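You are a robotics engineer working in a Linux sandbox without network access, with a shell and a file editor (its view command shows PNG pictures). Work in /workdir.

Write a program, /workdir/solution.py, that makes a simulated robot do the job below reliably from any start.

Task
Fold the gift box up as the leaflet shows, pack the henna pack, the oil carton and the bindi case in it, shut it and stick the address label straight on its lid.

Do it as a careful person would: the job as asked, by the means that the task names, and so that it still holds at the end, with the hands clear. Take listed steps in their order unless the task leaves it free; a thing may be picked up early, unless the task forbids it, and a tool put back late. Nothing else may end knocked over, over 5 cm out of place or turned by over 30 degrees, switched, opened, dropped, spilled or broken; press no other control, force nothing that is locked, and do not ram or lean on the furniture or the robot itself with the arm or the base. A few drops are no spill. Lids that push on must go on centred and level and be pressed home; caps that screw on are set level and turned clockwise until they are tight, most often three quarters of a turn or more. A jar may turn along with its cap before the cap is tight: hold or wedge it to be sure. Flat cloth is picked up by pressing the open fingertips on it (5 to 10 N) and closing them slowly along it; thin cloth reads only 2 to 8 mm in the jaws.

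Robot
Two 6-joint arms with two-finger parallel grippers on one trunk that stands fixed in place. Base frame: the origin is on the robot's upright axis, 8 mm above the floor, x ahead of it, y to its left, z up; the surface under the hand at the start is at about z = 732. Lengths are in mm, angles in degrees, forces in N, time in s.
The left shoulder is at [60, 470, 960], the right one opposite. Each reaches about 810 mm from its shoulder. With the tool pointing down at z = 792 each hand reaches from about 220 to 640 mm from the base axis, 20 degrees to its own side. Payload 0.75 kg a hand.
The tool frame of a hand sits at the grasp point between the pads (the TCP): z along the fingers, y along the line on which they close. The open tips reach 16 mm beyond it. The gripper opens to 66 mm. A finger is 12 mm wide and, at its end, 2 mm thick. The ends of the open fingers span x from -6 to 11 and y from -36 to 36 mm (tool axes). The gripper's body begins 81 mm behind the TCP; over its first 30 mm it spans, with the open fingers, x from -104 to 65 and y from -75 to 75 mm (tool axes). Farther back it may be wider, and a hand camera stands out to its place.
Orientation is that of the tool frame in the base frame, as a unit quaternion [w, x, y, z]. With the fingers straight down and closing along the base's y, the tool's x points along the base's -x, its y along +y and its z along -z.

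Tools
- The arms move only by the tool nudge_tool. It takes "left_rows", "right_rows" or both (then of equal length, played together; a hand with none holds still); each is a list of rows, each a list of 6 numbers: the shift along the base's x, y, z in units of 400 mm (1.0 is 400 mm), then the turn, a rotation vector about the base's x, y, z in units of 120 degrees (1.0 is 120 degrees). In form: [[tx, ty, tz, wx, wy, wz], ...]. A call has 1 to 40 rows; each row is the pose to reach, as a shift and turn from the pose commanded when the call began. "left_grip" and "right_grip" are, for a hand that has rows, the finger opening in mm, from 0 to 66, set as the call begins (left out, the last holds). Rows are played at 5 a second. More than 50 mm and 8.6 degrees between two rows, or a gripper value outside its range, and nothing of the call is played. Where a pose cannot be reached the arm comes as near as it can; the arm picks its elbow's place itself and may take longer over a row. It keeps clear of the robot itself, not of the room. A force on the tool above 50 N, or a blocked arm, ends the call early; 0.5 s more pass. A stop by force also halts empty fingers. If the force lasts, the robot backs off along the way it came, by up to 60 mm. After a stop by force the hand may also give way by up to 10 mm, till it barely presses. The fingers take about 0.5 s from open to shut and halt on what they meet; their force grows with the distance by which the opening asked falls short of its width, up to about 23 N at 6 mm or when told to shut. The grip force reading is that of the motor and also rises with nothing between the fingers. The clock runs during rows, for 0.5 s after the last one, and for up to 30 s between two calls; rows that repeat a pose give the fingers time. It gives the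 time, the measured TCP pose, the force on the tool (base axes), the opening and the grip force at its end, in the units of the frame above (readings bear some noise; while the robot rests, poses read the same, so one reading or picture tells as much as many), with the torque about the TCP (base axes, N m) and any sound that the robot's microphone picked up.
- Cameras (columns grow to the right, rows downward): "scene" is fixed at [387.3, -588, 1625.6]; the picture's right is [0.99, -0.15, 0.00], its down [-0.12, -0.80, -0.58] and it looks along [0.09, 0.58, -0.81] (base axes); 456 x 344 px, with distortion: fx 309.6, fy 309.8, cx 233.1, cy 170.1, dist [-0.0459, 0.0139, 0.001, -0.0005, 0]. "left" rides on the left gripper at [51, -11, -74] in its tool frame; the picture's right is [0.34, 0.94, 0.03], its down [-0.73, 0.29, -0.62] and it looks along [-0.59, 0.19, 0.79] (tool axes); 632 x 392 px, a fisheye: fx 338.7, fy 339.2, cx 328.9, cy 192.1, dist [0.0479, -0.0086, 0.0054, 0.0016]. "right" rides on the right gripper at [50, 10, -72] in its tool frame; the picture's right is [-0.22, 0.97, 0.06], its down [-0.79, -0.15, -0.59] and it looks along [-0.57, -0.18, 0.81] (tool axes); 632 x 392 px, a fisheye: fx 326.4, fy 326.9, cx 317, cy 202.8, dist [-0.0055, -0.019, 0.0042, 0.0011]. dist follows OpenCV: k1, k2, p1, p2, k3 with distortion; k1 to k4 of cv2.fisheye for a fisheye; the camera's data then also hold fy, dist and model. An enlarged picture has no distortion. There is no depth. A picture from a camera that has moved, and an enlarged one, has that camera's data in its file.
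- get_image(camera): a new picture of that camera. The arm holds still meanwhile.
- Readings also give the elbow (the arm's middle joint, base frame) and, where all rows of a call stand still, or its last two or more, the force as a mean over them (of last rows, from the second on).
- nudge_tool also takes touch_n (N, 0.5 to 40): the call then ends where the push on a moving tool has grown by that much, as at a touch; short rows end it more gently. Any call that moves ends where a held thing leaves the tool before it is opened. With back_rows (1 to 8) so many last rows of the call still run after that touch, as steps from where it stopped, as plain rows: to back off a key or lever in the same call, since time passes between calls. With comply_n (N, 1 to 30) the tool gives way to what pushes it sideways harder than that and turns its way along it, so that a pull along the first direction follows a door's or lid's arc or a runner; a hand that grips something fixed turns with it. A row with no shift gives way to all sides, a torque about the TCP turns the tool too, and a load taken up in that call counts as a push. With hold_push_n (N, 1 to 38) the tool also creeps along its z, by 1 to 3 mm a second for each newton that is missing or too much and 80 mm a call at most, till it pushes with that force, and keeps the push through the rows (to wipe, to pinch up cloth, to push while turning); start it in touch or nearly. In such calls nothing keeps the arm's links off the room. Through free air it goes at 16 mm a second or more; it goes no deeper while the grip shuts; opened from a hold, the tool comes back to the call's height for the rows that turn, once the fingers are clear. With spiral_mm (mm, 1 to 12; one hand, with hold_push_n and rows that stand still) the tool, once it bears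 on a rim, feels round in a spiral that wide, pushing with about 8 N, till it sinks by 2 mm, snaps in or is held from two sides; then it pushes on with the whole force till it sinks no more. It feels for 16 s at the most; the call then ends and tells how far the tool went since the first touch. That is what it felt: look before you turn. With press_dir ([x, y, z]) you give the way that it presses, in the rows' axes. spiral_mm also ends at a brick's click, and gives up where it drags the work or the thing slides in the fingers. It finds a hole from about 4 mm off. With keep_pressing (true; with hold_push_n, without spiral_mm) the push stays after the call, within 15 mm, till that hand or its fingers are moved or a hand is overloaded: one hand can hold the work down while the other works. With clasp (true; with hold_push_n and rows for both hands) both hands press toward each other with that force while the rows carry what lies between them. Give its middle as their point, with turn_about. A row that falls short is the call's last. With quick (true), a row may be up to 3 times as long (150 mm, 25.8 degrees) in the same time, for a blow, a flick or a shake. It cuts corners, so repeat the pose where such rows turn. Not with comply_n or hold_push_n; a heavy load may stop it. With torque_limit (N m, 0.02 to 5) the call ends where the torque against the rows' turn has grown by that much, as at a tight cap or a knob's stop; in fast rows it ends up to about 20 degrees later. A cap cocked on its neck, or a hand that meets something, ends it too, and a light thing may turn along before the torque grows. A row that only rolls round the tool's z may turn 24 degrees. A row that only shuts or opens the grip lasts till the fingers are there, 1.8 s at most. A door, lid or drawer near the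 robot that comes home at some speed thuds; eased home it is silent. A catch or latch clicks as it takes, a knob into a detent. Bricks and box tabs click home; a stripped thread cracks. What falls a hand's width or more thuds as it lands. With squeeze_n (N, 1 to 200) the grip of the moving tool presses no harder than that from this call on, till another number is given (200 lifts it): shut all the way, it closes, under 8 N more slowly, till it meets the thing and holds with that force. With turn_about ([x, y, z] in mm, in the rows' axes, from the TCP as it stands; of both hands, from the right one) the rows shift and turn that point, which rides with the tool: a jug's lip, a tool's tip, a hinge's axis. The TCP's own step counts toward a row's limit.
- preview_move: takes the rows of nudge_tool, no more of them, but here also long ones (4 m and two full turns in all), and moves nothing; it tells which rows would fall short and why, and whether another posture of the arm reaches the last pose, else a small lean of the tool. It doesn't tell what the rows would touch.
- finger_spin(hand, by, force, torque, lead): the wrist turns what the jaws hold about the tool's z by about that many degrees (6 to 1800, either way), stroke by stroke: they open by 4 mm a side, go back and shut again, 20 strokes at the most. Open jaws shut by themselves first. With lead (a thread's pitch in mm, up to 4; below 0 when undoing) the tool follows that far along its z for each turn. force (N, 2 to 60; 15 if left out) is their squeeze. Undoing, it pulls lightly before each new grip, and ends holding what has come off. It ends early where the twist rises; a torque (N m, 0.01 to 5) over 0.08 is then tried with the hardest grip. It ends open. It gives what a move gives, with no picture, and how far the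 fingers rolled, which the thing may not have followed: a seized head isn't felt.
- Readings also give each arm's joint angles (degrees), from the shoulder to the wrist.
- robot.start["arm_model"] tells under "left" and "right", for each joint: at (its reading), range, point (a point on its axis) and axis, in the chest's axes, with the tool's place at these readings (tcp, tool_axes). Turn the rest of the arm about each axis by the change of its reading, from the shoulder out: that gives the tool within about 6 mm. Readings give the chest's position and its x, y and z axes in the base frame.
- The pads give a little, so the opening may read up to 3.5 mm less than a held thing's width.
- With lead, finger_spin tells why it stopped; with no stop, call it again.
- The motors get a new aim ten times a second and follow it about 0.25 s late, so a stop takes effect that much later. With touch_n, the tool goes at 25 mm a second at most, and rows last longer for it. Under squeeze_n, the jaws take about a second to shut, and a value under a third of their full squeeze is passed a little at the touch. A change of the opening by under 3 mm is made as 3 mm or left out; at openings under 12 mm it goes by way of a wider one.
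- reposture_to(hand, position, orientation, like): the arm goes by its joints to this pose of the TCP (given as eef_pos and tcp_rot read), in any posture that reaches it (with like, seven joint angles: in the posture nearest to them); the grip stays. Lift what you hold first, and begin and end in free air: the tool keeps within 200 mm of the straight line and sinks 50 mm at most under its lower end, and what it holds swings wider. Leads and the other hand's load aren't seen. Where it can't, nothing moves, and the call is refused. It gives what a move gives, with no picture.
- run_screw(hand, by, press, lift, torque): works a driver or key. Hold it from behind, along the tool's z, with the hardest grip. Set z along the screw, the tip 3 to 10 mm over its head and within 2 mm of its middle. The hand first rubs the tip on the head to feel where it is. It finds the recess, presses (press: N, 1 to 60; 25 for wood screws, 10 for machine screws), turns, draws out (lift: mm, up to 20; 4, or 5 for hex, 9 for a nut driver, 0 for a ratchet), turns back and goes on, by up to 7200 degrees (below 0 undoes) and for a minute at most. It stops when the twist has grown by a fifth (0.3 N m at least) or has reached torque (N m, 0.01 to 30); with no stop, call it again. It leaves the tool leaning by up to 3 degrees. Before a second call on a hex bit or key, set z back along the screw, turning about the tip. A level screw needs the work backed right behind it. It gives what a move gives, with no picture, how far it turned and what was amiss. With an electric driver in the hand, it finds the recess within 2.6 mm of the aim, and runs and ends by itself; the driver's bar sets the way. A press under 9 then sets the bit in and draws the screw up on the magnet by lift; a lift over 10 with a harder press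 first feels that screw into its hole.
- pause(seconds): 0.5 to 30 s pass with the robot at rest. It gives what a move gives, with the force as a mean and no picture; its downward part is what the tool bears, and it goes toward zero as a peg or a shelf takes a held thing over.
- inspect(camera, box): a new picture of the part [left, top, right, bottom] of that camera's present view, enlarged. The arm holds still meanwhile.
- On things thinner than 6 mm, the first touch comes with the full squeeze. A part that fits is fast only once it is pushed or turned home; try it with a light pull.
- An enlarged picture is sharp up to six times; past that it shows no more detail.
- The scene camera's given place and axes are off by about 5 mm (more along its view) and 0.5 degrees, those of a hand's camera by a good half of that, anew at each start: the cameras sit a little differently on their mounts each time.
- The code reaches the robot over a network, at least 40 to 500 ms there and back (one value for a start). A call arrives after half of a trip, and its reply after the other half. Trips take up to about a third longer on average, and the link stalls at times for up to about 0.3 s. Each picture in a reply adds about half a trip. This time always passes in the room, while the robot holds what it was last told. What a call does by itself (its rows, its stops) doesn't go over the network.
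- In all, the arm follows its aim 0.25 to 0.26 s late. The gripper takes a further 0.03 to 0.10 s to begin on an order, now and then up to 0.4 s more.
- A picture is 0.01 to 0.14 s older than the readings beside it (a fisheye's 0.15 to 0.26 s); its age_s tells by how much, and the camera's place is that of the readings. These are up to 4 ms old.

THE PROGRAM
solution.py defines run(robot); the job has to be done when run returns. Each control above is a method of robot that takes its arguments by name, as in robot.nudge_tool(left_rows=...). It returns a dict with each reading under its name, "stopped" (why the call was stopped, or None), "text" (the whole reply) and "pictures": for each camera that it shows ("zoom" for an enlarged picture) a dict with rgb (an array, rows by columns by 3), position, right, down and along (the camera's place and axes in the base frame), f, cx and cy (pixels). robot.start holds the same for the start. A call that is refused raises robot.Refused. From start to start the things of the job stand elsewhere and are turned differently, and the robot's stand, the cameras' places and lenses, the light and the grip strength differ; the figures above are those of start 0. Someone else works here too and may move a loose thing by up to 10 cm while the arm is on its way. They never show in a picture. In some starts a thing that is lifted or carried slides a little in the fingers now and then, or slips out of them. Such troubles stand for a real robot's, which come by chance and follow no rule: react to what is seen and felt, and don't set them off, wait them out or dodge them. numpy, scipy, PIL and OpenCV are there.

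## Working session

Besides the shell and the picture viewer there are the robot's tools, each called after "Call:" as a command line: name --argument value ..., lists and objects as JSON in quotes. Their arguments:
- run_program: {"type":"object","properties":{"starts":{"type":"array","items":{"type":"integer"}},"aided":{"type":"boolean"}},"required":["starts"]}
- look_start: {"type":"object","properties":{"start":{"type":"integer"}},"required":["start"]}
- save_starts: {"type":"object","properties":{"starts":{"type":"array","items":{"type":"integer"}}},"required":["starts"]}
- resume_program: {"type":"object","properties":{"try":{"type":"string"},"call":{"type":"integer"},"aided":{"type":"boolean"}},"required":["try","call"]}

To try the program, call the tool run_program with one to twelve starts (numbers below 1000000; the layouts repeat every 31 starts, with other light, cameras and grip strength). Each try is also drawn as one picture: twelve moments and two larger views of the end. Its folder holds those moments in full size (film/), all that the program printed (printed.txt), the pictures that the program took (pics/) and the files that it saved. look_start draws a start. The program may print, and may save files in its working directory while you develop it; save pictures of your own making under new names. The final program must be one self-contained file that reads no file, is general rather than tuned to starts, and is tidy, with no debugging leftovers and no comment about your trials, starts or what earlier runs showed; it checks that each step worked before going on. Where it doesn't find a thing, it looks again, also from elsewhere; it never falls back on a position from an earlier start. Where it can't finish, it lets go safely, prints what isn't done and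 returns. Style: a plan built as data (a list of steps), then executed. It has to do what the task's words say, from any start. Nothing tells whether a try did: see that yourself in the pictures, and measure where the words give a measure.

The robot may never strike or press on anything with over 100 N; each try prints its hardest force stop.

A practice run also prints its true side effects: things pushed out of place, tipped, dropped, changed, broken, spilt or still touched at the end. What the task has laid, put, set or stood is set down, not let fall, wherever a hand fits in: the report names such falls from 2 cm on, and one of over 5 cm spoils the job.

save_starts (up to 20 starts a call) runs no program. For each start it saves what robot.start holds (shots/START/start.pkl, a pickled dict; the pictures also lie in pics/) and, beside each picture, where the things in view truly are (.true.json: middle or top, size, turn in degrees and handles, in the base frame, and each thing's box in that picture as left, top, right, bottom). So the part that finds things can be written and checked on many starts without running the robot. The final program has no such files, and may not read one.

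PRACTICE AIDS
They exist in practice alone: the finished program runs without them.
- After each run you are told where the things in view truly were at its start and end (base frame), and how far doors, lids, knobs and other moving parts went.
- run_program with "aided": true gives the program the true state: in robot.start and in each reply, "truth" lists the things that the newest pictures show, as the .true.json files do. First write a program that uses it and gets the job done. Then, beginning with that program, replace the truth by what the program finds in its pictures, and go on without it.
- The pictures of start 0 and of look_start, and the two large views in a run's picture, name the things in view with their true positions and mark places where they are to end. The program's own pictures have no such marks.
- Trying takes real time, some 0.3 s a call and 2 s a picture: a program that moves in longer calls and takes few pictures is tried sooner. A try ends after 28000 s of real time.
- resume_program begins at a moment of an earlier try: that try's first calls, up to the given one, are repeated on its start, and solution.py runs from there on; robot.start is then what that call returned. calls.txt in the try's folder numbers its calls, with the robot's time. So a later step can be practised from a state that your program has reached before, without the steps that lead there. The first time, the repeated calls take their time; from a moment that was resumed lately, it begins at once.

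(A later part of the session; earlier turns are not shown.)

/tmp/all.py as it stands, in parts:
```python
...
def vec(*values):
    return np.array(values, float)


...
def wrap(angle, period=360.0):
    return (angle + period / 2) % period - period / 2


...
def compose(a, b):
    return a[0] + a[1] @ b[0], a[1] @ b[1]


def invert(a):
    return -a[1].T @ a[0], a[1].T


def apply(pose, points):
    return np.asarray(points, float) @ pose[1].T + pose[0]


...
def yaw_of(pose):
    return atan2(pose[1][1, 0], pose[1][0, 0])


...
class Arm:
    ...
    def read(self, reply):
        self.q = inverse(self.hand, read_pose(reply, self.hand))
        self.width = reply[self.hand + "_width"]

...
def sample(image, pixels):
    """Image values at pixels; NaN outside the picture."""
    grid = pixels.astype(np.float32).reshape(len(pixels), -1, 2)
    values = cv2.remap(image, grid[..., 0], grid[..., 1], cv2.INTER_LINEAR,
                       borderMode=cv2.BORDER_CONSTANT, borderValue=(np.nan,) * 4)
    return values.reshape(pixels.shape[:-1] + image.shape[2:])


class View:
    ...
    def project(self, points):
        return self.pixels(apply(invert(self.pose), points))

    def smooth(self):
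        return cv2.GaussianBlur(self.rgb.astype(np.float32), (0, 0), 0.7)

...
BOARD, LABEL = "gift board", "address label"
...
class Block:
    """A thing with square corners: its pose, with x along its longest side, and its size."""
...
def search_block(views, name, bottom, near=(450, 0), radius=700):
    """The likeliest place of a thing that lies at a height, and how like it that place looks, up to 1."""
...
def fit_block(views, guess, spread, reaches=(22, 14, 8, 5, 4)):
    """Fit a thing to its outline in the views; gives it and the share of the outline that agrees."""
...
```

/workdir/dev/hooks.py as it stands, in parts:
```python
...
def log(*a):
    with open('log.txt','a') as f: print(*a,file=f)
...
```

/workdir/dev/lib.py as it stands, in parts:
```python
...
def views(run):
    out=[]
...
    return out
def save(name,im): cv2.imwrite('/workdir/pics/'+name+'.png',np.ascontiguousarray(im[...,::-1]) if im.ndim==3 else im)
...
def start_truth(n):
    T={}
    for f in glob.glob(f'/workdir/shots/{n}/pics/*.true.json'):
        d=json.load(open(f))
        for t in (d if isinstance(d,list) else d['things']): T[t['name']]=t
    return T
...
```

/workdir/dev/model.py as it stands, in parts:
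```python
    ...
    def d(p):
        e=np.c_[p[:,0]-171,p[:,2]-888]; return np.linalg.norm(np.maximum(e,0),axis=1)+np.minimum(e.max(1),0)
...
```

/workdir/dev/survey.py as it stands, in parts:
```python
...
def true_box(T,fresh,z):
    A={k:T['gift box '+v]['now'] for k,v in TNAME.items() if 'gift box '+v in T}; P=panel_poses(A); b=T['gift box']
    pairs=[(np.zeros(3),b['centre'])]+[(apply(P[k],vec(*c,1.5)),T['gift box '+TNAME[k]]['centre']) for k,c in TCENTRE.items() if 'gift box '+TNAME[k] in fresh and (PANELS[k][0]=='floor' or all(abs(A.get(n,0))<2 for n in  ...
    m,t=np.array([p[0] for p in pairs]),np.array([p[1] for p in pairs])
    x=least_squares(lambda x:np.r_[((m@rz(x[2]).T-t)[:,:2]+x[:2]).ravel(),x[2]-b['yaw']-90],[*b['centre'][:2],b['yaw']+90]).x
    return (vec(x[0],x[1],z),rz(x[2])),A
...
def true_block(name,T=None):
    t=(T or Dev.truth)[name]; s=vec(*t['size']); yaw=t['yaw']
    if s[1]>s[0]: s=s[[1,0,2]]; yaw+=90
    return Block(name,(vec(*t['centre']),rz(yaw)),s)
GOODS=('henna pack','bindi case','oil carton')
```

```bash
cd /workdir; cat src/60_pack.py; cat dev/hooks.py dev/survey.py dev/e6.py build.py
```

```text
    # ------------------------------------------------------------ packing

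    def grasps(self, hand, thing):
        """Ways to take a thing by its long sides, the most upright first: (fingertip pose, lean along the thing)."""
        arm, found = self.arms[hand], []
        point = thing.centre + (GRASP_HEIGHT - thing.size[2] / 2) * UP
        for turn, along, across in itertools.product((0, 180), (0, -8, 8, -16, 16), (0, -6, 6, -12, 12, -18, 18)):
            rotation = rz(thing.yaw + turn) @ rx(across) @ ry(along) @ DOWN
            pose = point + abs(sin(across)) * thing.size[1] / 2 * UP, rotation
            if all(arm.reaches((pose[0] + z * UP, rotation)) for z in (0, 100)):
                found.append((abs(along) + 2 * abs(across) + abs(arm.joints_for(pose)[5] + 60) / 40, pose, along))
        return [entry[1:] for entry in sorted(found, key=lambda entry: entry[0])]

    def pick(self, hand, thing):
        (position, rotation), along = self.grasps(hand, thing)[0]
        self.travel(hand, (position, rotation), 110, grip=min(66, thing.size[1] + 22))
        self.rig.move({hand: [(position + 35 * UP, rotation)]}, 120)
        self.rig.move({hand: [(position, rotation)]}, 50, dwell=1)
        self.rig.move({hand: [(position, rotation)]}, grips={hand: 0}, dwell=6, squeeze_n=GENTLE_GRIP)
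        self.rig.move({hand: [(position + 90 * UP, rotation)]}, 100)
        return along

    def put(self, hand, thing, along, x, y, roll, tilt, slide):
        """Set a held thing down in the box, tilted so that the hand clears the walls and the open lid."""
        _, width, height = thing.size
        r = (attitude(tilt, 0, roll) if roll == -90 else attitude(0, tilt, roll)) @ ry(along)
        low = vec(x, y, CARD + 4 + GRASP_HEIGHT + width / 2 * abs(sin(tilt)))
        away = [at(low - distance * r[:, 2], r) for distance in (0, 35, 75)] + [at((-25, 60, 100), attitude(15, 0, roll) @ ry(along))]
        self.travel(hand, self.placed(hand, at((-30, 185, 110), away[-1][1])), 110)
        self.move(hand, away[:0:-1], 100)
        self.move(hand, [away[0], at(low + (slide, 0, 0), r)], 40, dwell=1)
        draw(self, 'p', F=89, B=89, lid=2, Lo=90, Lt=90, Li=90, Ro=90, Rt=90, Ri=90, Lfe=90, Lbe=90, Rfe=90, Rbe=90)  # DEV
        self.rig.grip(hand, np.hypot(width, height) + 2.5, squeeze_n=200)
        self.move(hand, away[1:2], 40)
        self.move(hand, away[2:] + [at((-30, 185, 110), away[-1][1])], 140)

    # ------------------------------------------------------------ shutting

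    def lid_crease(self, point, flat, lid=None):
        pose = panel_poses(self.angles if lid is None else dict(self.angles, lid=lid))["lid"]
        return Hinge(apply(pose, vec(*point, CARD / 2)), pose[1] @ vec(*flat, 0), pose[1] @ UP), pose[1] @ ry(90)

    def twist(self, hands, hinge, r, radius, angle, push=NO_PUSH):
        """Take free panels between the fingers and bend them over, one hand after the other."""
        axis, rest = np.cross(hinge.flat, hinge.square), 0.47 * angle

        def spot(a, back=0.0, push=NO_PUSH):
            return at(hinge.behind(a, radius, 0), matrix_of(a * axis) @ r, (2, 0, back - 6), push)

        self.move(hands, [spot(0, 50)], 140, grip=40)
        self.move(hands, [spot(0)], 80)
        self.move(hands, [spot(0)], grip=0, dwell=3)
        for hand in each(hands):
            self.move(hand, [spot(a, push=push) for a in sweep(0, angle)], 60)
            self.wait(5)
            self.move(hand, [spot(a, push=push) for a in sweep(angle, rest)[1:]] + [spot(rest)], 80)
        self.move(hands, [spot(rest)], grip=20, dwell=1)
        self.move(hands, [spot(rest, 50)], 80)

    def wedge(self, hands, hinge, r, radius, first, last, corner):
        """Fold a bent panel on with one fingertip, and close the other finger on the panel beyond the crease."""
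        def spot(a, width, back=0.0):
            return at(hinge.behind(a, radius), r, (corner, -width / 2, back))

        width = radius + 7
        self.move(hands, [spot(first, width, 32)], 140, grip=width)
        self.move(hands, [spot(first, width, 8)] + [spot(a, width) for a in sweep(first, 115)], 50)
        for a in sweep(115, last, 18)[1:]:
            width = radius * sin(a) + CARD
            self.move(hands, [spot(a, width)], 50, grip=width)
        draw(self, 'w', F=89, B=89, lid=2, Lo=90, Lt=90, Li=90, Ro=90, Rt=90, Ri=90, Lfe=90, Lbe=90, Rfe=90, Rbe=90, **(dict(flap=60, Lw=last, Rw=last) if hands == HANDS else dict(flap=last, Lw=90, Rw=90)))  # DEV
        return spot(last, width)

    def bend_wings(self):
        hinge, lid = self.lid_crease((174, 77), (0, 1))
        self.move(HANDS, [at((20, 150, 180), attitude(0, 21, -90))], 150)
        self.twist(HANDS, hinge, lid @ attitude(0, 21, -90), 28, 106)
        self.move(HANDS, [at((30, 160, 170), attitude(0, 25, -90))], 150)
        checkpoint('twisted')  # DEV
        hinge, lid = self.lid_crease((168, 77), (0, 1))
        position, r, _ = self.wedge(HANDS, hinge, lid @ attitude(0, 68, -90), 29, 56, 152, -5)
        self.wait(10)
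        self.move(HANDS, [at(position + (-6, 8, 0), r)], 50, grip=50)
        self.move(HANDS, [at(position + (-10, 60, 15), r)], 80)

    def bend_flap(self):
        hinge, lid = self.lid_crease((202.6, 63), (1, 0))
        self.move("left", [at((0, 160, 190), attitude(0, 45, 20))], 150)
        self.twist("left", hinge, lid @ attitude(0, 66, 90), 27, 98, -7 * UP)
        self.move("left", [at((0, 160, 190), attitude(0, 45, 20))], 150)

    def shut_lid(self):
        hinge, lid = self.lid_crease((202.6, 35), (1, 0))
        self.stand_by("right")
        self.move("left", [at((20, 130, 215), attitude(0, 25, -90))], 150)
        held = self.wedge("left", hinge, lid @ attitude(-15, 14, -90), 27, 55, 145, 2)
        path = []
        for a in sweep(self.angles["lid"], 71):
            swing = compose(panel_poses(dict(self.angles, lid=a))["lid"], invert(panel_poses(self.angles)["lid"]))
            path.append((*compose(swing, held[:2]), swing[1] @ (2 * hinge.square - 6 * hinge.flat)))
        self.move("left", path, 60)
        r = attitude(0, 40, -90)

        def on_lid(a, above=0.0, force=0.0):
            return at(apply(panel_poses(dict(self.angles, lid=a))["lid"], vec(180, 35, -above)), r, (10, 0, 0), -force * UP)

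        self.move("right", [at(on_lid(71, 40)[0] + (0, 60, 0), r), on_lid(71, 12)], 140, grip=0)
        self.move("right", [on_lid(71, 0, 2)], 40)
        draw(self, 's', F=89, B=89, lid=71, Lo=90, Lt=90, Li=90, Ro=90, Rt=90, Ri=90, Lfe=90, Lbe=90, Rfe=90, Rbe=90, flap=145, Lw=90, Rw=90)  # DEV
        checkpoint('swung')  # DEV
        position, rotation, _ = path[-1]
        self.move("left", [at(position, rotation, (0, 0, 8)), at(position, rotation, (0, 0, 27))], 50, grip=28)
        self.move("left", [at((-60, 150, 140), attitude(5, 5, -90))], 150)
        self.move("right", [on_lid(a, 0, 3) for a in sweep(76, 90, 5)], 40)
        for force in (8, 14, 22):
            self.move("right", [on_lid(90, 0, force)], 40, dwell=1)
        self.move("right", [on_lid(90), on_lid(90, 60)], 60)

# ======== DEV HOOKS
import pickle, base64, zlib, traceback, time
np.set_printoptions(suppress=True, precision=2, linewidth=220)
class Dev:
    states={}; calls=0; rec=[]; truth={}; views=[]; rig=None; job=None; npic=0; t0=time.process_time(); quiet=False; fresh=set()
def log(*a):
    with open('log.txt','a') as f: print(*a,file=f)
class Spy:
    def __init__(s,robot): s.r=robot; s.start=robot.start; s.Refused=robot.Refused; s.note(robot.start)
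    def note(s,o):
        Dev.fresh={t['name'] for t in o.get('truth') or []}
        for t in o.get('truth') or []: Dev.truth[t['name']]=t
    def __getattr__(s,n):
        def f(**kw):
            o=getattr(s.r,n)(**kw); Dev.calls+=1; s.note(o)
            return o
        return f
SHORT={'front wall':'F','back wall':'B','lid':'lid','tuck flap':'flap'}
for _h in HANDS:
    for _k,_v in {'front ear':'fe','back ear':'be','outer wall':'o','wall top':'t','inner wall':'i','lid wing':'w'}.items(): SHORT[_h+' '+_k]=_h[0].upper()+_v
def tstate():
    T=Dev.truth
    if 'gift box' not in T: return ''
    b=T['gift box']
    return 'box%s y%.0f t%s '%([int(v) for v in b['centre']],b['yaw']+90,b.get('tilt'))+' '.join('%s=%.0f%s'%(v,T['gift box '+k]['now'],'' if 'gift box '+k in Dev.fresh else '?') for k,v in SHORT.items() if 'gift box '+k in T and abs(T['gift box '+k]['now'])>=1)
def tchange():
    s=tstate().replace(', ',',').replace('?','').split(); old=getattr(Dev,'last',[]); Dev.last=s
    return ' '.join(x for x in s if x not in old)
_play=Rig.play
def play(self,call):
    try: return _play(self,call)
    finally:
        o=self.reply; s='#%d'%Dev.calls
        Dev.rec.append(dict(call=Dev.calls,o={k:v for k,v in o.items() if k!='pictures'},arms={h:dict(q=a.q,aim=a.aim,cmd=a.command,heading=a.heading,sag=a.sag,friction=a.friction,tip=a.tip,goal=a.goal) for h,a in self.arms.items()},hands=[h for h in HANDS if h+'_rows' in call],box=getattr(Dev.job,'box',None)))
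        Dev.states[str(Dev.calls)]=freeze()
        box=getattr(Dev.job,'box',None)
        for h in HANDS:
            if h+'_rows' in call:
                a=self.arms[h]; fr=invert(box) if box is not None else (np.zeros(3),np.eye(3))
                g=apply(fr,a.goal[0]); s+=' %s %s e%s F%s w%.0f'%(h[0].upper(),g.round(0),(apply(fr,a.tip[0])-g).round(1),(fr[1]@o[h+'_contact_force']).round(0),a.width)
        _L,_R=self.arms['left'],self.arms['right']; _g=hand_gap(_L.tip,_L.width,_R.tip,_R.width)
        if _g[0]<8: s+=' GAP %.0f %s'%_g
        notes=[l for l in o['text'].split('\n') if not l.startswith(('clock','left_','right_','chest','left joints','right joints'))]
        import re
        if not Dev.quiet or notes: log(re.sub(r' +',' ',s).replace('. ',' ').replace('.]',']').replace('[ ','['),'|',tchange(),[n[:70] for n in notes] or '')
Rig.play=play
_look=Rig.look
def look(self,c,*a,**k):
    v=_look(self,c,*a,**k)
    Dev.views.append(dict(cam=c,call=Dev.calls,lens=v.lens,png=cv2.imencode('.png',v.rgb)[1],pose=v.pose,truth=dict(Dev.truth),fresh=set(Dev.fresh),tips={h:self.arms[h].tip for h in HANDS},widths={h:self.arms[h].width for h in HANDS},box=getattr(Dev.job,'box',None),angles=dict(getattr(Dev.job,'angles',{}))))
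    return v
Rig.look=look
def snap(name,centre=(40,0,30),w=170,cams=('scene',)):
    rig=Dev.rig
    for cam in cams:
        if cam=='scene':
            v=View(Dev.scene,camera_pose(Dev.scene)); c=apply(Dev.job.box,centre); u=v.project(c); r=w*v.lens['f']/np.linalg.norm(c-v.pose[0])
            bx=np.clip(np.r_[u-[r,.75*r],u+[r,.75*r]],0,[455,343,455,343])
            rgb=rig.robot.inspect(camera='scene',box=[int(x) for x in bx])['pictures']['zoom']['rgb']
        else: rgb=rig.look(cam).rgb[::-1,::-1]
        Dev.npic+=1; cv2.imwrite('s%02d_%s_%s.png'%(Dev.npic,name,cam[0]),np.asarray(rgb,np.uint8)[...,::-1])
    log('  snap',Dev.npic,name,tstate())
def freeze():
    rig=Dev.rig
    return pickle.dumps(dict(rig={k:({a:b for a,b in v.items() if a not in('pictures','truth')} if k=='reply' else v) for k,v in rig.__dict__.items() if k not in('arms','robot')},arms={h:a.__dict__ for h,a in rig.arms.items()},job={k:({n:(b.name,b.pose,b.size) for n,b in v.items()} if k=='things' else v) for k,v in Dev.job.__dict__.items() if k not in('rig','arms','views')},calls=Dev.calls,truth=Dev.truth,scene=Dev.scene))
def checkpoint(name):
    Dev.states[name]=freeze()
    log('== checkpoint',name,'call',Dev.calls,'t %.0f cpu %.0f'%(Dev.rig.reply['clock'],time.process_time()-Dev.t0),tstate())
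def run(robot):
    spy=Spy(robot)
    if STATE:
        st=pickle.loads(zlib.decompress(base64.b64decode(STATE)))
        rig=Rig.__new__(Rig); rig.__dict__.update(st['rig']); rig.robot=spy; rig.arms={}
        for h in HANDS: rig.arms[h]=Arm.__new__(Arm); rig.arms[h].__dict__.update(st['arms'][h])
        job=Job(rig); job.__dict__.update(st['job']); job.things={n:Block(*b) for n,b in job.things.items()}; Dev.calls=st['calls']; Dev.truth=dict(st['truth'],**Dev.truth); Dev.scene=st['scene']
    else:
        rig=Rig(spy); job=Job(rig); Dev.scene=dict(robot.start['pictures']['scene'],rgb=np.zeros((1,1,3)))
    Dev.rig,Dev.job=rig,job
    try: experiment(job)
    except Exception: log(traceback.format_exc()); print(traceback.format_exc()[-50:])
    pickle.dump(Dev.views,open('views.pkl','wb'))
    pickle.dump(Dev.states,open('states.pkl','wb'))
    pickle.dump(Dev.rec,open('rec.pkl','wb'))
    log('END',tstate())
def draw(*a,**k): pass

def relocate(job):
    job.box,job.angles=true_box(Dev.truth,Dev.fresh,job.box[0][2]); log('  relocate',job.box[0],'%.1f'%yaw_of(job.box))
def survey(job,hand):
    job.stand_by(hand)
    for r,d in ((attitude(0,35,-90),270),(attitude(25,-5,-20),290)):
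        _,R,_=job.placed(hand,at((0,0,0),r))
        job.rig.move({hand:[viewpoint(job.rig,hand,apply(job.box,vec(10,30*SIDE[hand],20)),R,d)]},150,dwell=1)
        job.rig.look(hand)
    job.stand_by(hand); relocate(job)
TNAME={'front':'front wall','back':'back wall','lid':'lid','flap':'tuck flap'}; TCENTRE={'front':(-77.7,0),'back':(78.2,0),'lid':(154.5,0)}
for _h,_s in SIDE.items():
    for _k,_v,_c in (('front ear','front ear',(-76.7,107.1)),('back ear','back ear',(76.7,107.1)),('wing','lid wing',(155.2,96.2)),('outer','outer wall',(0,114.9)),('top','wall top',(0,144.8)),('inner','inner wall',(0,173.8))):
        TNAME[_h+' '+_k]=_h+' '+_v; TCENTRE[_h+' '+_k]=(_c[0],_s*_c[1])
def true_box(T,fresh,z):
    A={k:T['gift box '+v]['now'] for k,v in TNAME.items() if 'gift box '+v in T}; P=panel_poses(A); b=T['gift box']
    pairs=[(np.zeros(3),b['centre'])]+[(apply(P[k],vec(*c,1.5)),T['gift box '+TNAME[k]]['centre']) for k,c in TCENTRE.items() if 'gift box '+TNAME[k] in fresh and (PANELS[k][0]=='floor' or all(abs(A.get(n,0))<2 for n in A if n.split()[0]==k.split()[0] and n.split()[-1] in('outer','top','inner')) and k.endswith('inner'))]
    m,t=np.array([p[0] for p in pairs]),np.array([p[1] for p in pairs])
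    x=least_squares(lambda x:np.r_[((m@rz(x[2]).T-t)[:,:2]+x[:2]).ravel(),x[2]-b['yaw']-90],[*b['centre'][:2],b['yaw']+90]).x
    return (vec(x[0],x[1],z),rz(x[2])),A
class Thing:
    def __init__(s,name):
        t=Dev.truth[name]; s.centre=vec(*t['centre'])+vec(0,0,1.0); s.size=vec(*t['size']); s.yaw=t['yaw']
def true_block(name,T=None):
    t=(T or Dev.truth)[name]; s=vec(*t['size']); yaw=t['yaw']
    if s[1]>s[0]: s=s[[1,0,2]]; yaw+=90
    return Block(name,(vec(*t['centre']),rz(yaw)),s)
GOODS=('henna pack','bindi case','oil carton')
def err(job,tag):
    b,A=true_box(Dev.truth,Dev.fresh,Dev.truth['gift box']['centre'][2]-1.5); log(tag,job.box[0],'%.1f'%yaw_of(job.box),'err',job.box[0]-b[0],'%.1f'%(yaw_of(job.box)-yaw_of(b)))
def experiment(job):
    rig=job.rig; Dev.quiet=True; job.box=calibrate(rig); err(job,'cal'); checkpoint('cal')
    job.overview('left'); c=np.mean([true_block(g).pose[0] for g in GOODS],0)
    V=list(itertools.islice(job.look_round('left',c,270),4)); job.travel('left',rest_pose('left'),105)
    job.overview('right'); list(itertools.islice(job.look_round('right',true_block(LABEL).pose[0],200),3)); job.travel('right',rest_pose('right'),105)
    log('board truth',BOARD in Dev.truth)
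    job.things={LABEL:true_block(LABEL),BOARD:true_block(BOARD) if BOARD in Dev.truth else search_block(V,BOARD,job.box[0][2],c,60)[0]}
    place=job.folding_place(); log('place',place[0],yaw_of(place)); Dev.quiet=False
    job.slide_blank(place); job.things={}
    for h in HANDS: rig.grip(h,66); job.stand_by(h)
    V=[rig.look(h) for h in HANDS]; job.box,_=track_box(V,job.box,{},{}); err(job,'slid'); log(agreement(V,job.box,{}).sum()); checkpoint('slid')
import sys,glob,base64,zlib,re
src=''.join(open(f).read() for f in sorted(glob.glob('/workdir/src/*.py')))
if sys.argv[1]=='final':
    out='\n'.join(l for l in src.split('\n') if not l.endswith('# DEV'))
else:
    st=''
    if len(sys.argv)>2:
        d=sorted(glob.glob('/workdir/runs/'+sys.argv[2]+'*'))[0]; import pickle; raw=pickle.load(open(f'{d}/states.pkl','rb'))[sys.argv[3]]
        st=base64.b64encode(zlib.compress(raw)).decode()
        import pickle; print('resume',d,'call',pickle.loads(raw)['calls'])
    out=src+open('/workdir/dev/model.py').read()+open('/workdir/dev/hooks.py').read()+open('/workdir/dev/survey.py').read()+'\nSTATE=%r\n'%st+open('/workdir/dev/'+sys.argv[1]+'.py').read()
compile(out,'solution.py','exec'); open('/workdir/solution.py','w').write(out)
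```

```bash
cd /workdir; cat dev/lib.py; cat dev/t22.py; cat dev/label_lay.py
```

```text
import glob,pickle,sys,json
_s=''.join(open(_f).read() for _f in sorted(glob.glob('/workdir/src/*.py'))); open('/tmp/all.py','w').write(_s); exec(compile(_s,'/tmp/all.py','exec'))
np.set_printoptions(suppress=True,precision=2,linewidth=220)
def log(*a): print(*a)
def views(run):
    out=[]
    for d in pickle.load(open(sorted(glob.glob('/workdir/runs/'+run+'*'))[0]+'/views.pkl','rb')):
        v=View(dict(d['lens'],rgb=cv2.imdecode(d['png'],1)),d['pose']); v.d=d; out.append(v); [v.hide(apply(d['tips'][h],f)) for h in HANDS for f in finger_shapes(d['widths'][h])] if 'widths' in d else 0
    return out
def save(name,im): cv2.imwrite('/workdir/pics/'+name+'.png',np.ascontiguousarray(im[...,::-1]) if im.ndim==3 else im)
def scatter(sets,w=330,h=260,title=''):
    im=np.full((h,w,3),255,np.uint8); al=np.vstack([np.c_[x,y] for x,y in sets]); lo,hi=al.min(0),al.max(0); hi=hi+1e-6
    f=lambda p:(int(15+(p[0]-lo[0])/(hi[0]-lo[0])*(w-30)),int(h-15-(p[1]-lo[1])/(hi[1]-lo[1])*(h-30)))
    cv2.line(im,f((lo[0],0)),f((hi[0],0)),(200,200,200)); cv2.line(im,f((0,lo[1])),f((0,hi[1])),(200,200,200))
    for (x,y),c in zip(sets,[(255,0,0),(0,0,255),(0,160,0),(200,120,0)]):
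        for p in zip(x,y): cv2.circle(im,f(p),2,c,-1)
    cv2.putText(im,'%s x %.1f..%.1f y %.1f..%.1f'%(title,lo[0],hi[0],lo[1],hi[1]),(3,12),0,.4,(0,0,0)); return im
exec(open('/workdir/dev/survey.py').read())
def overlay(v,box,A,col=(0,255,0),im=None,k=1):
    im=cv2.resize(v.rgb,None,fx=k,fy=k,interpolation=cv2.INTER_CUBIC) if im is None else im
    for n,p in panel_poses(A).items():
        for z in (0,3):
            pts=apply(compose(box,p),edge_points(PANELS[n][3],3,2,0)[0]+z*UP); c=apply(invert(v.pose),pts); u=v.pixels(c)[c[:,2]>5]
            for x,y in (u+.5)*k-.5:
                if 0<=x<im.shape[1]-1 and 0<=y<im.shape[0]-1: im[int(round(y)),int(round(x))]=col
    return im
def start_truth(n):
    T={}
    for f in glob.glob(f'/workdir/shots/{n}/pics/*.true.json'):
        d=json.load(open(f))
        for t in (d if isinstance(d,list) else d['things']): T[t['name']]=t
    return T
def start_views(n):
    s=pickle.load(open(f'/workdir/shots/{n}/start.pkl','rb')); return {c:View(p,camera_pose(p)) for c,p in s['pictures'].items()}

def draw_block(im,v,b,col=(0,255,255)):
    c=b.corners
    for i,j in itertools.combinations(range(8),2):
        if i^j in(1,2,4): cv2.polylines(im,[np.round(v.project(np.linspace(c[i],c[j],8))*8).astype(np.int32)],False,col,1,cv2.LINE_AA,3)
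def edge_overlay(v,box,A,k=1,im=None):
    im=cv2.resize(v.rgb,None,fx=k,fy=k) if im is None else im; e=Edges(v,box,A)
    if not len(e.use): return im
    p,a=v.rims(*e.placed(box,A)); ev=e.evidence(p,a)
    for (x,y),q in zip((p+.5)*k-.5,ev): cv2.circle(im,(int(round(x)),int(round(y))),1,(0,255,0) if q>0 else (0,0,255) if q<0 else (128,128,128),-1)
    return im
def grid(ims,cols,scale=1):
    ims=list(ims)
    while len(ims)%cols: ims.append(ims[0]*0)
    save('m',cv2.resize(np.vstack([np.hstack(ims[i:i+cols]) for i in range(0,len(ims),cols)]),None,fx=scale,fy=scale,interpolation=cv2.INTER_AREA))
exec(open('/workdir/dev/lib.py').read())
ims=[]
for n in (0,4,9,14,19):
    V=views('055_start%d'%n)[-11:]
    ims+=[V[i].rgb[::-1,::-1] for i in (0,1,2,3,4,6,8,9)]
grid(ims,8,.39)
def lab(n,cams=('right',)):
    snap(n,(0,0,50),90,cams=cams); t=Dev.truth['address label']; log('   label',apply(invert(Dev.job.box),t['centre']),t['yaw'],t['tilt'],t['foot_top_z'],tchange())
def experiment(job):
    rig=job.rig; t=Thing('address label'); Dev.job=job; relocate(job)
    inhand=apply(invert(job.arms['right'].tip),t.centre); log('in hand',inhand)
    free=39+np.clip(inhand[2],20,32); r=attitude(42,0,-90); f=(np.clip(inhand[0],-3,6),0,0); top=52.5
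    h=Hinge((39,0,top),(-1,0,0))
    def spot(a,up=0): return at(h.behind(a,free-(48-a)/20,0)+up*UP,r,f)
    job.travel('right',job.placed('right',spot(48,10)),150)
    job.move('right',[spot(48,8)],100,dwell=1); lab('over')
    job.move('right',[spot(a) for a in sweep(48,28)],30); lab('28')
    job.move('right',[spot(a) for a in sweep(28,8)],30); lab('8')
    checkpoint('laid')
    l=attitude(-10,52,-90); e=(10,0,0)
    job.move('left',[at((25,120,130),l,e),at((27,0,top+10),l,e)],140,grip=0)
    job.move('left',[at((27,0,top),l,e),at((27,0,top),l,e,-7*UP)],30,dwell=2); lab('pressed',('left','right'))
    draw(job,'l',F=89, B=89, lid=91, Lo=90, Lt=90, Li=90, Ro=90, Rt=90, Ri=90, Lfe=90, Lbe=90, Rfe=90, Rbe=90, flap=90, Lw=90, Rw=90)
    checkpoint('pressed')
    p=spot(8)[0]
    job.move('right',[at(p,r,(0,-5,0))],30,grip=10,dwell=2); lab('open')
    job.move('right',[at(p+(-20,0,6),r,(0,-5,0))],30); lab('back')
    job.move('right',[at(p+(-25,20,40),r,(0,-5,0))],60,grip=66); lab('off')
    checkpoint('off')
```

```bash
cd /workdir; nproc; cat > dev/t23.py <<'E'
exec(open('/workdir/dev/lib.py').read())
import time
from multiprocessing import Pool
NS=(0,2,4,6,9,11,13,14,15,16,17,19)
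def gauge(V):
    v=V[-1]; T=v.d['truth']; b,_=true_box(T,set(T),T['gift box']['centre'][2]-1.5)
    return compose(v.d['box'],invert(b)),T
def tb(name,G,T):
    b=true_block(name,T); return Block(name,compose(G,b.pose),b.size)
def diff(b,t):
    return '%s y%.1f s%s'%(apply(invert(t.pose),b.pose[0]).round(1),wrap(yaw_of(b.pose)-yaw_of(t.pose),180),(b.size-t.size).round(1))
def one(n):
    V=views('055_start%d'%n)[-11:]; G,T=gauge(V); z=V[-1].d['box'][0][2]; out=[]
    for g in GOODS:
        t=tb(g,G,T); a,sa=search_block(V[:2],g,z+8,vec(420,300),330); b,sb=search_block(V[2:5],g,z+8,a.pose[0],80)
        c,sc=fit_block(V[2:5],b,(6,6,.01,.01,.01,8,6,3,2))
        out.append('%2d %s ov %.0f %.2f | %.0f %.2f | %s %.2f'%(n,g[:5],np.linalg.norm(a.pose[0]-t.pose[0]),sa,np.linalg.norm(b.pose[0]-t.pose[0]),sb,diff(c,t),sc))
    return '\n'.join(out)
if __name__=='__main__':
    cv2.setNumThreads(1)
    print('\n'.join(Pool(4).map(one,NS)))
E
time OMP_NUM_THREADS=1 python3 dev/t23.py
```

```text
2
 0 henna ov 9 0.69 | 6 0.84 | [-0.8  2.3 -0.5] y0.0 s[-0.4  0.7 -1. ] 0.72
 0 bindi ov 218 0.00 | 276 -0.70 | [ -17.4 -275.7    0.5] y77.4 s[-3. -2.  0.] 0.00
 0 oil c ov 15 0.20 | 4 0.28 | [ 0.4  0.9 -0.7] y0.1 s[-2.1 -0.7 -1.4] 0.41
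 2 henna ov 7 0.68 | 7 0.36 | [-0.9  1.7 -0.8] y0.7 s[-3.1  0.3 -1.7] 0.31
 2 bindi ov 177 0.00 | 220 0.00 | [-194.2 -104.     0.5] y33.0 s[0. 0. 1.] 0.00
 2 oil c ov 8 0.12 | 3 0.84 | [-0.4 -0.3 -0.2] y0.2 s[-2.  -2.2 -0.4] 0.78
 4 henna ov 6 0.77 | 6 0.77 | [ 2.5 -2.1  0.7] y-0.5 s[ 1.2  0.3 -0.7] 0.44
 4 bindi ov 322 0.00 | 312 0.00 | [-229.5  211.7    1.5] y-34.5 s[3. 3. 1.] 0.00
 4 oil c ov 224 0.00 | 188 0.00 | [-164.5  -90.5   -0.5] y-13.5 s[-5. -2. -2.] 0.00
 6 henna ov 5 0.17 | 5 0.44 | [-2.2  0.7 -0.8] y-0.6 s[ 0.7  0.2 -1.6] 0.31
 6 bindi ov 257 0.00 | 316 0.00 | [ 216.  -230.8   -1.5] y-41.8 s[ 0.  0. -1.] 0.00
 6 oil c ov 367 0.00 | 362 0.00 | [  79.7 -353.1    0.5] y-13.8 s[0. 0. 2.] 0.00
 9 henna ov 1 0.24 | 4 0.37 | [2.9 1.4 0.3] y0.5 s[-2.7 -5.9  0.5] 0.43
 9 bindi ov 4 0.06 | 4 0.47 | [-0.2  2.   0.4] y0.5 s[ -6.3 -14.4  -0.1] 0.66
 9 oil c ov 3 0.39 | 4 0.69 | [-0.1 -0.1  0.3] y0.6 s[-2.8 -2.5 -0.5] 0.72
11 henna ov 13 0.84 | 4 0.93 | [-2.8  1.7  0.5] y0.6 s[-1.7 -0.7  0.9] 0.58
11 bindi ov 13 0.07 | 5 0.24 | [ 1.1 -1.1  0.4] y-0.9 s[-10.  -10.1  -0.2] 0.41
11 oil c ov 15 0.16 | 3 0.78 | [ 1.2  1.2 -1. ] y0.0 s[-3.1 -1.9 -2.1] 0.59
13 henna ov 11 0.68 | 8 0.23 | [ 1.7  3.8 -0. ] y-0.5 s[-3.1 -0.8 -2.1] 0.40
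13 bindi ov 205 0.00 | 172 0.00 | [-159.3  -65.2    1.5] y46.2 s[-2. -2.  1.] 0.00
13 oil c ov 268 0.00 | 330 0.00 | [153.9 292.1   0.5] y67.2 s[-3. -1.  0.] 0.00
14 henna ov 3 0.61 | 3 0.93 | [-1.3  1.  -1.3] y-0.3 s[-0.4 -1.3 -0.6] 0.67
14 bindi ov 261 0.00 | 325 -0.50 | [-59.2 319.8   0.5] y-44.9 s[-1. -1.  1.] 0.00
14 oil c ov 83 0.00 | 5 0.69 | [-0.2 -1.1 -0.2] y-0.5 s[-1.7 -2.2  0.7] 0.87
15 henna ov 8 0.71 | 8 0.95 | [-1.2 -2.8 -0.8] y0.4 s[-0.3  0.4 -1.6] 0.63
15 bindi ov 9 0.01 | 2 0.22 | [ 1.4 -2.3  1.2] y0.4 s[-10.1 -13.5   2.4] 0.65
15 oil c ov 6 0.44 | 2 0.32 | [-1.1 -3.2 -2.2] y-0.4 s[ 2.  -6.2 -3.4] 0.46
16 henna ov 6 0.65 | 2 0.74 | [ 0.8  0.7 -0.8] y-0.2 s[-1.4  1.  -1.7] 0.56
16 bindi ov 12 0.20 | 8 -0.13 | [5.4 0.8 0.1] y1.0 s[ -3.4 -12.    1.3] 0.34
16 oil c ov 11 0.84 | 1 0.45 | [-0.3  1.   0.6] y-0.2 s[-2.7 -4.2  1.2] 0.68
17 henna ov 3 0.53 | 2 0.85 | [ 0.9  0.6 -1.3] y0.0 s[-1.5  0.5 -0.6] 0.39
17 bindi ov 9 0.23 | 9 0.20 | [ 0.  -8.5 -0.7] y-89.7 s[ 4.2  6.1 -1.4] 0.23
17 oil c ov 10 0.29 | 3 0.56 | [ 0.2  0.4 -0.2] y-0.3 s[-3.2 -1.1  0.6] 0.49
19 henna ov 6 0.12 | 2 0.64 | [-0.6  1.4 -0.5] y-1.3 s[ 0.1  0.1 -1. ] 0.29
19 bindi ov 10 0.46 | 3 0.36 | [1.4 0.7 1.2] y-0.2 s[ -6.3 -11.2   2.5] 0.67
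19 oil c ov 9 0.41 | 2 0.53 | [-3.6  0.   0.8] y-0.2 s[ 2.2 -2.1  1.6] 0.52
real	0m15.258s
user	0m29.179s
sys	0m0.572s
```

```bash
cd /workdir; cat > dev/t24.py <<'E'
exec(open('/workdir/dev/t23.py').read().split('def one')[0])
rows=[]
for n in NS:
    V=views('055_start%d'%n)[-11:]; G,T=gauge(V); row=[]
    for g in GOODS:
        t=tb(g,G,T)
        for v in (V[0],V[2],V[3],V[4]):
            u=v.project(t.pose[0]); w=150 if g[0]=='h' else 100
            row.append(cv2.resize(cv2.getRectSubPix(v.rgb,(w,w*4//5),tuple(map(float,u))),(110,88),interpolation=cv2.INTER_AREA)[::-1,::-1])
    rows.append(np.hstack(row))
save('m',np.vstack(rows))
E
python3 dev/t24.py
```

```text
(no output)
```

View /workdir/pics/m.png

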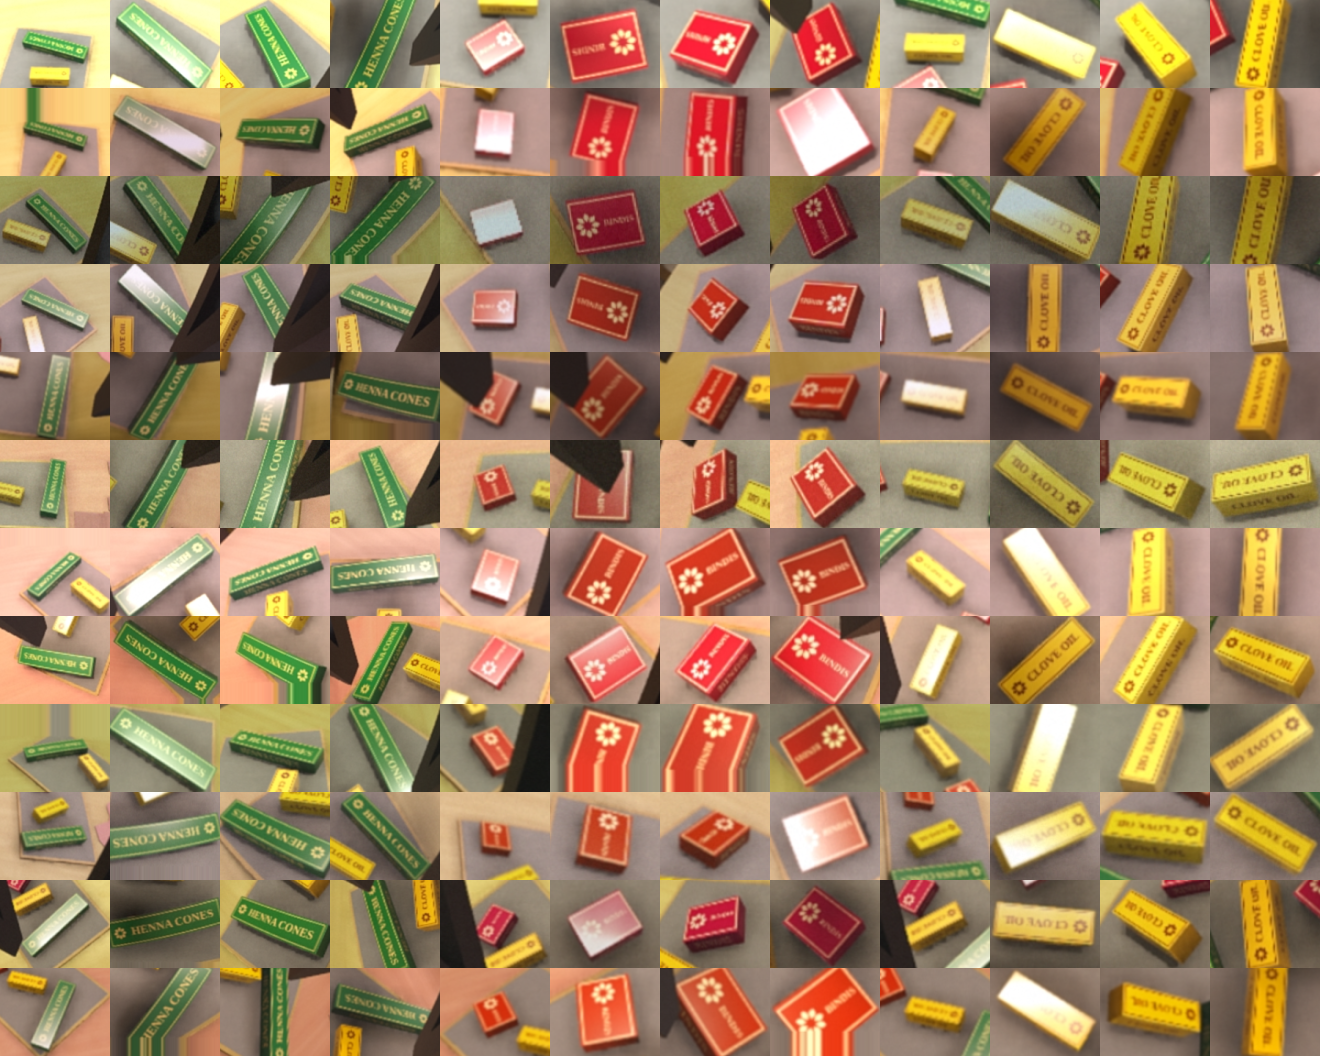

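```bash
cd /workdir; cat > dev/t25.py <<'E'
exec(open('/workdir/dev/t23.py').read().split('def one')[0])
names=set()
for n in range(20): names|={k for k in start_truth(n) if not k.startswith('gift box')}
print(names)
def tint(v):
    l=np.log(v.smooth()+12); t=np.dstack([l[...,0]-l[...,1],l[...,2]-l[...,1],l.max(-1)]); t[v.fingers]=np.nan; return t
g=np.stack(np.meshgrid(np.linspace(-.4,.4,12),np.linspace(-.4,.4,12),[.5]),-1).reshape(-1,3)
for n in NS:
    A=views('055_start%d'%n); V=A[-11:]; G,T=gauge(V); s='%2d'%n
    for name in GOODS+(BOARD,LABEL):
        if name not in T: s+=' -'; continue
        t=tb(name,G,T); m=np.array([np.nanmedian(sample(tint(v),v.project(apply(t.pose,g*t.size))),0) for v in (V[:6] if name!=LABEL else V[6:])])
        m=m[~np.isnan(m[:,0])]; m=m[np.argsort(-np.linalg.norm(m[:,:2],axis=1))]
        s+=' %s%s'%(name[0],m[min(2,len(m)-1)])
    box=V[-1].d['box']; v=A[3]
    s+=' card%s tab%s'%(np.nanmedian(sample(tint(v),v.project(apply(box,g*(100,170,6)))),0),np.nanmedian(sample(tint(v),v.project(apply(box,g*(60,40,0)+(130,170,0)))),0))
    print(s.replace('  ',' ').replace('[ ','['))
E
python3 dev/t25.py 2>/dev/null
```

```text
{'henna pack', 'oil carton', 'address label', 'bindi case', 'gift board'}
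 0 h[-0.53 -0.61 4.96] b[1.19 0.06 5.45] o[0.01 -1.48 5.59] g[0.03 -0.08 5.25] a[0.05 -0.07 5.39] card[nan nan nan] tab[0.  -0.37 5.59]
 2 h[-0.18 -0.61 5.07] b[1.39 0.08 5.44] o[0.35 -1.44 5.24] g[0.19 -0.06 5.14] a[0.05 -0.09 5.54] card[nan nan nan] tab[0.09 -0.49 5.59]
 4 h[-0.35 -0.53 4.82] b[1.38 0.34 4.91] o[0.1 -1.04 5.25] g[0.05 -0.11 4.86] a[-0.02 -0.05 5.52] card[nan nan nan] tab[nan nan nan]
 6 h[-0.26 -0.42 5.04] b[1.01 -0.34 5.33] o[0.18 -0.78 5.47] g[0.13 -0.  5.17] a[0.01 -0.07 5.59] card[nan nan nan] tab[-0.01 -0.02 2.55]
 9 h[-0.13 -0.47 4.72] b[0.96 -0.42 5.35] o[0.3 -1.21 5.44] g[0.17 -0.05 4.89] a[0.06 -0.06 5.37] card[0.38 0.  5.46] tab[0.19 -0.59 5.23]
11 h[-0.41 -0.5  4.95] b[0.77 -0.22 5.36] o[0.1 -0.84 5.26] g[0.05 -0.16 5.12] a[0.03 -0.09 5.57] card[0.27 -0.12 5.4 ] tab[0.21 -0.24 5.56]
13 h[-0.15 -0.39 5.29] b[1.  -0.39 5.38] o[0.21 -0.85 5.55] g[0.18 -0.05 5.32] a[0.07 -0.  5.49] card[nan nan nan] tab[0.23 -0.13 5.59]
14 h[-0.55 -0.77 4.89] b[1.05 0.  5.52] o[0.27 -1.38 5.36] g[0.17 -0.14 5.14] a[0.04 -0.04 5.57] card[nan nan nan] tab[nan nan nan]
15 h[-0.26 -0.58 5.11] b[0.95 -0.3  5.41] o[0.12 -0.8  5.54] g[0.04 -0.15 5.03] a[0.02 -0.03 5.29] card[nan nan nan] tab[0.06 -0.58 5.34]
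16 h[-0.31 -0.52 4.8 ] b[0.77 -0.42 5.36] o[0.12 -1.52 5.49] g[0.11 -0.07 5.11] a[0.13 -0.06 5.47] card[nan nan nan] tab[0.1 -0.04 5.06]
17 h[-0.37 -0.8  4.9 ] b[1.29 0.31 4.94] o[0.21 -1.77 5.52] g[0.1 -0.15 4.85] a[0.01 -0.07 5.58] card[0.3 -0.09 5.41] tab[0.1 -0.51 5.39]
19 h[-0.18 -0.44 4.84] b[0.87 -0.54 5.42] o[0.31 -2.4  5.46] g[0.14 -0.11 5.11] a[0.11 -0.06 5.57] card[nan nan nan] tab[0.39 -0.26 5.52]
```

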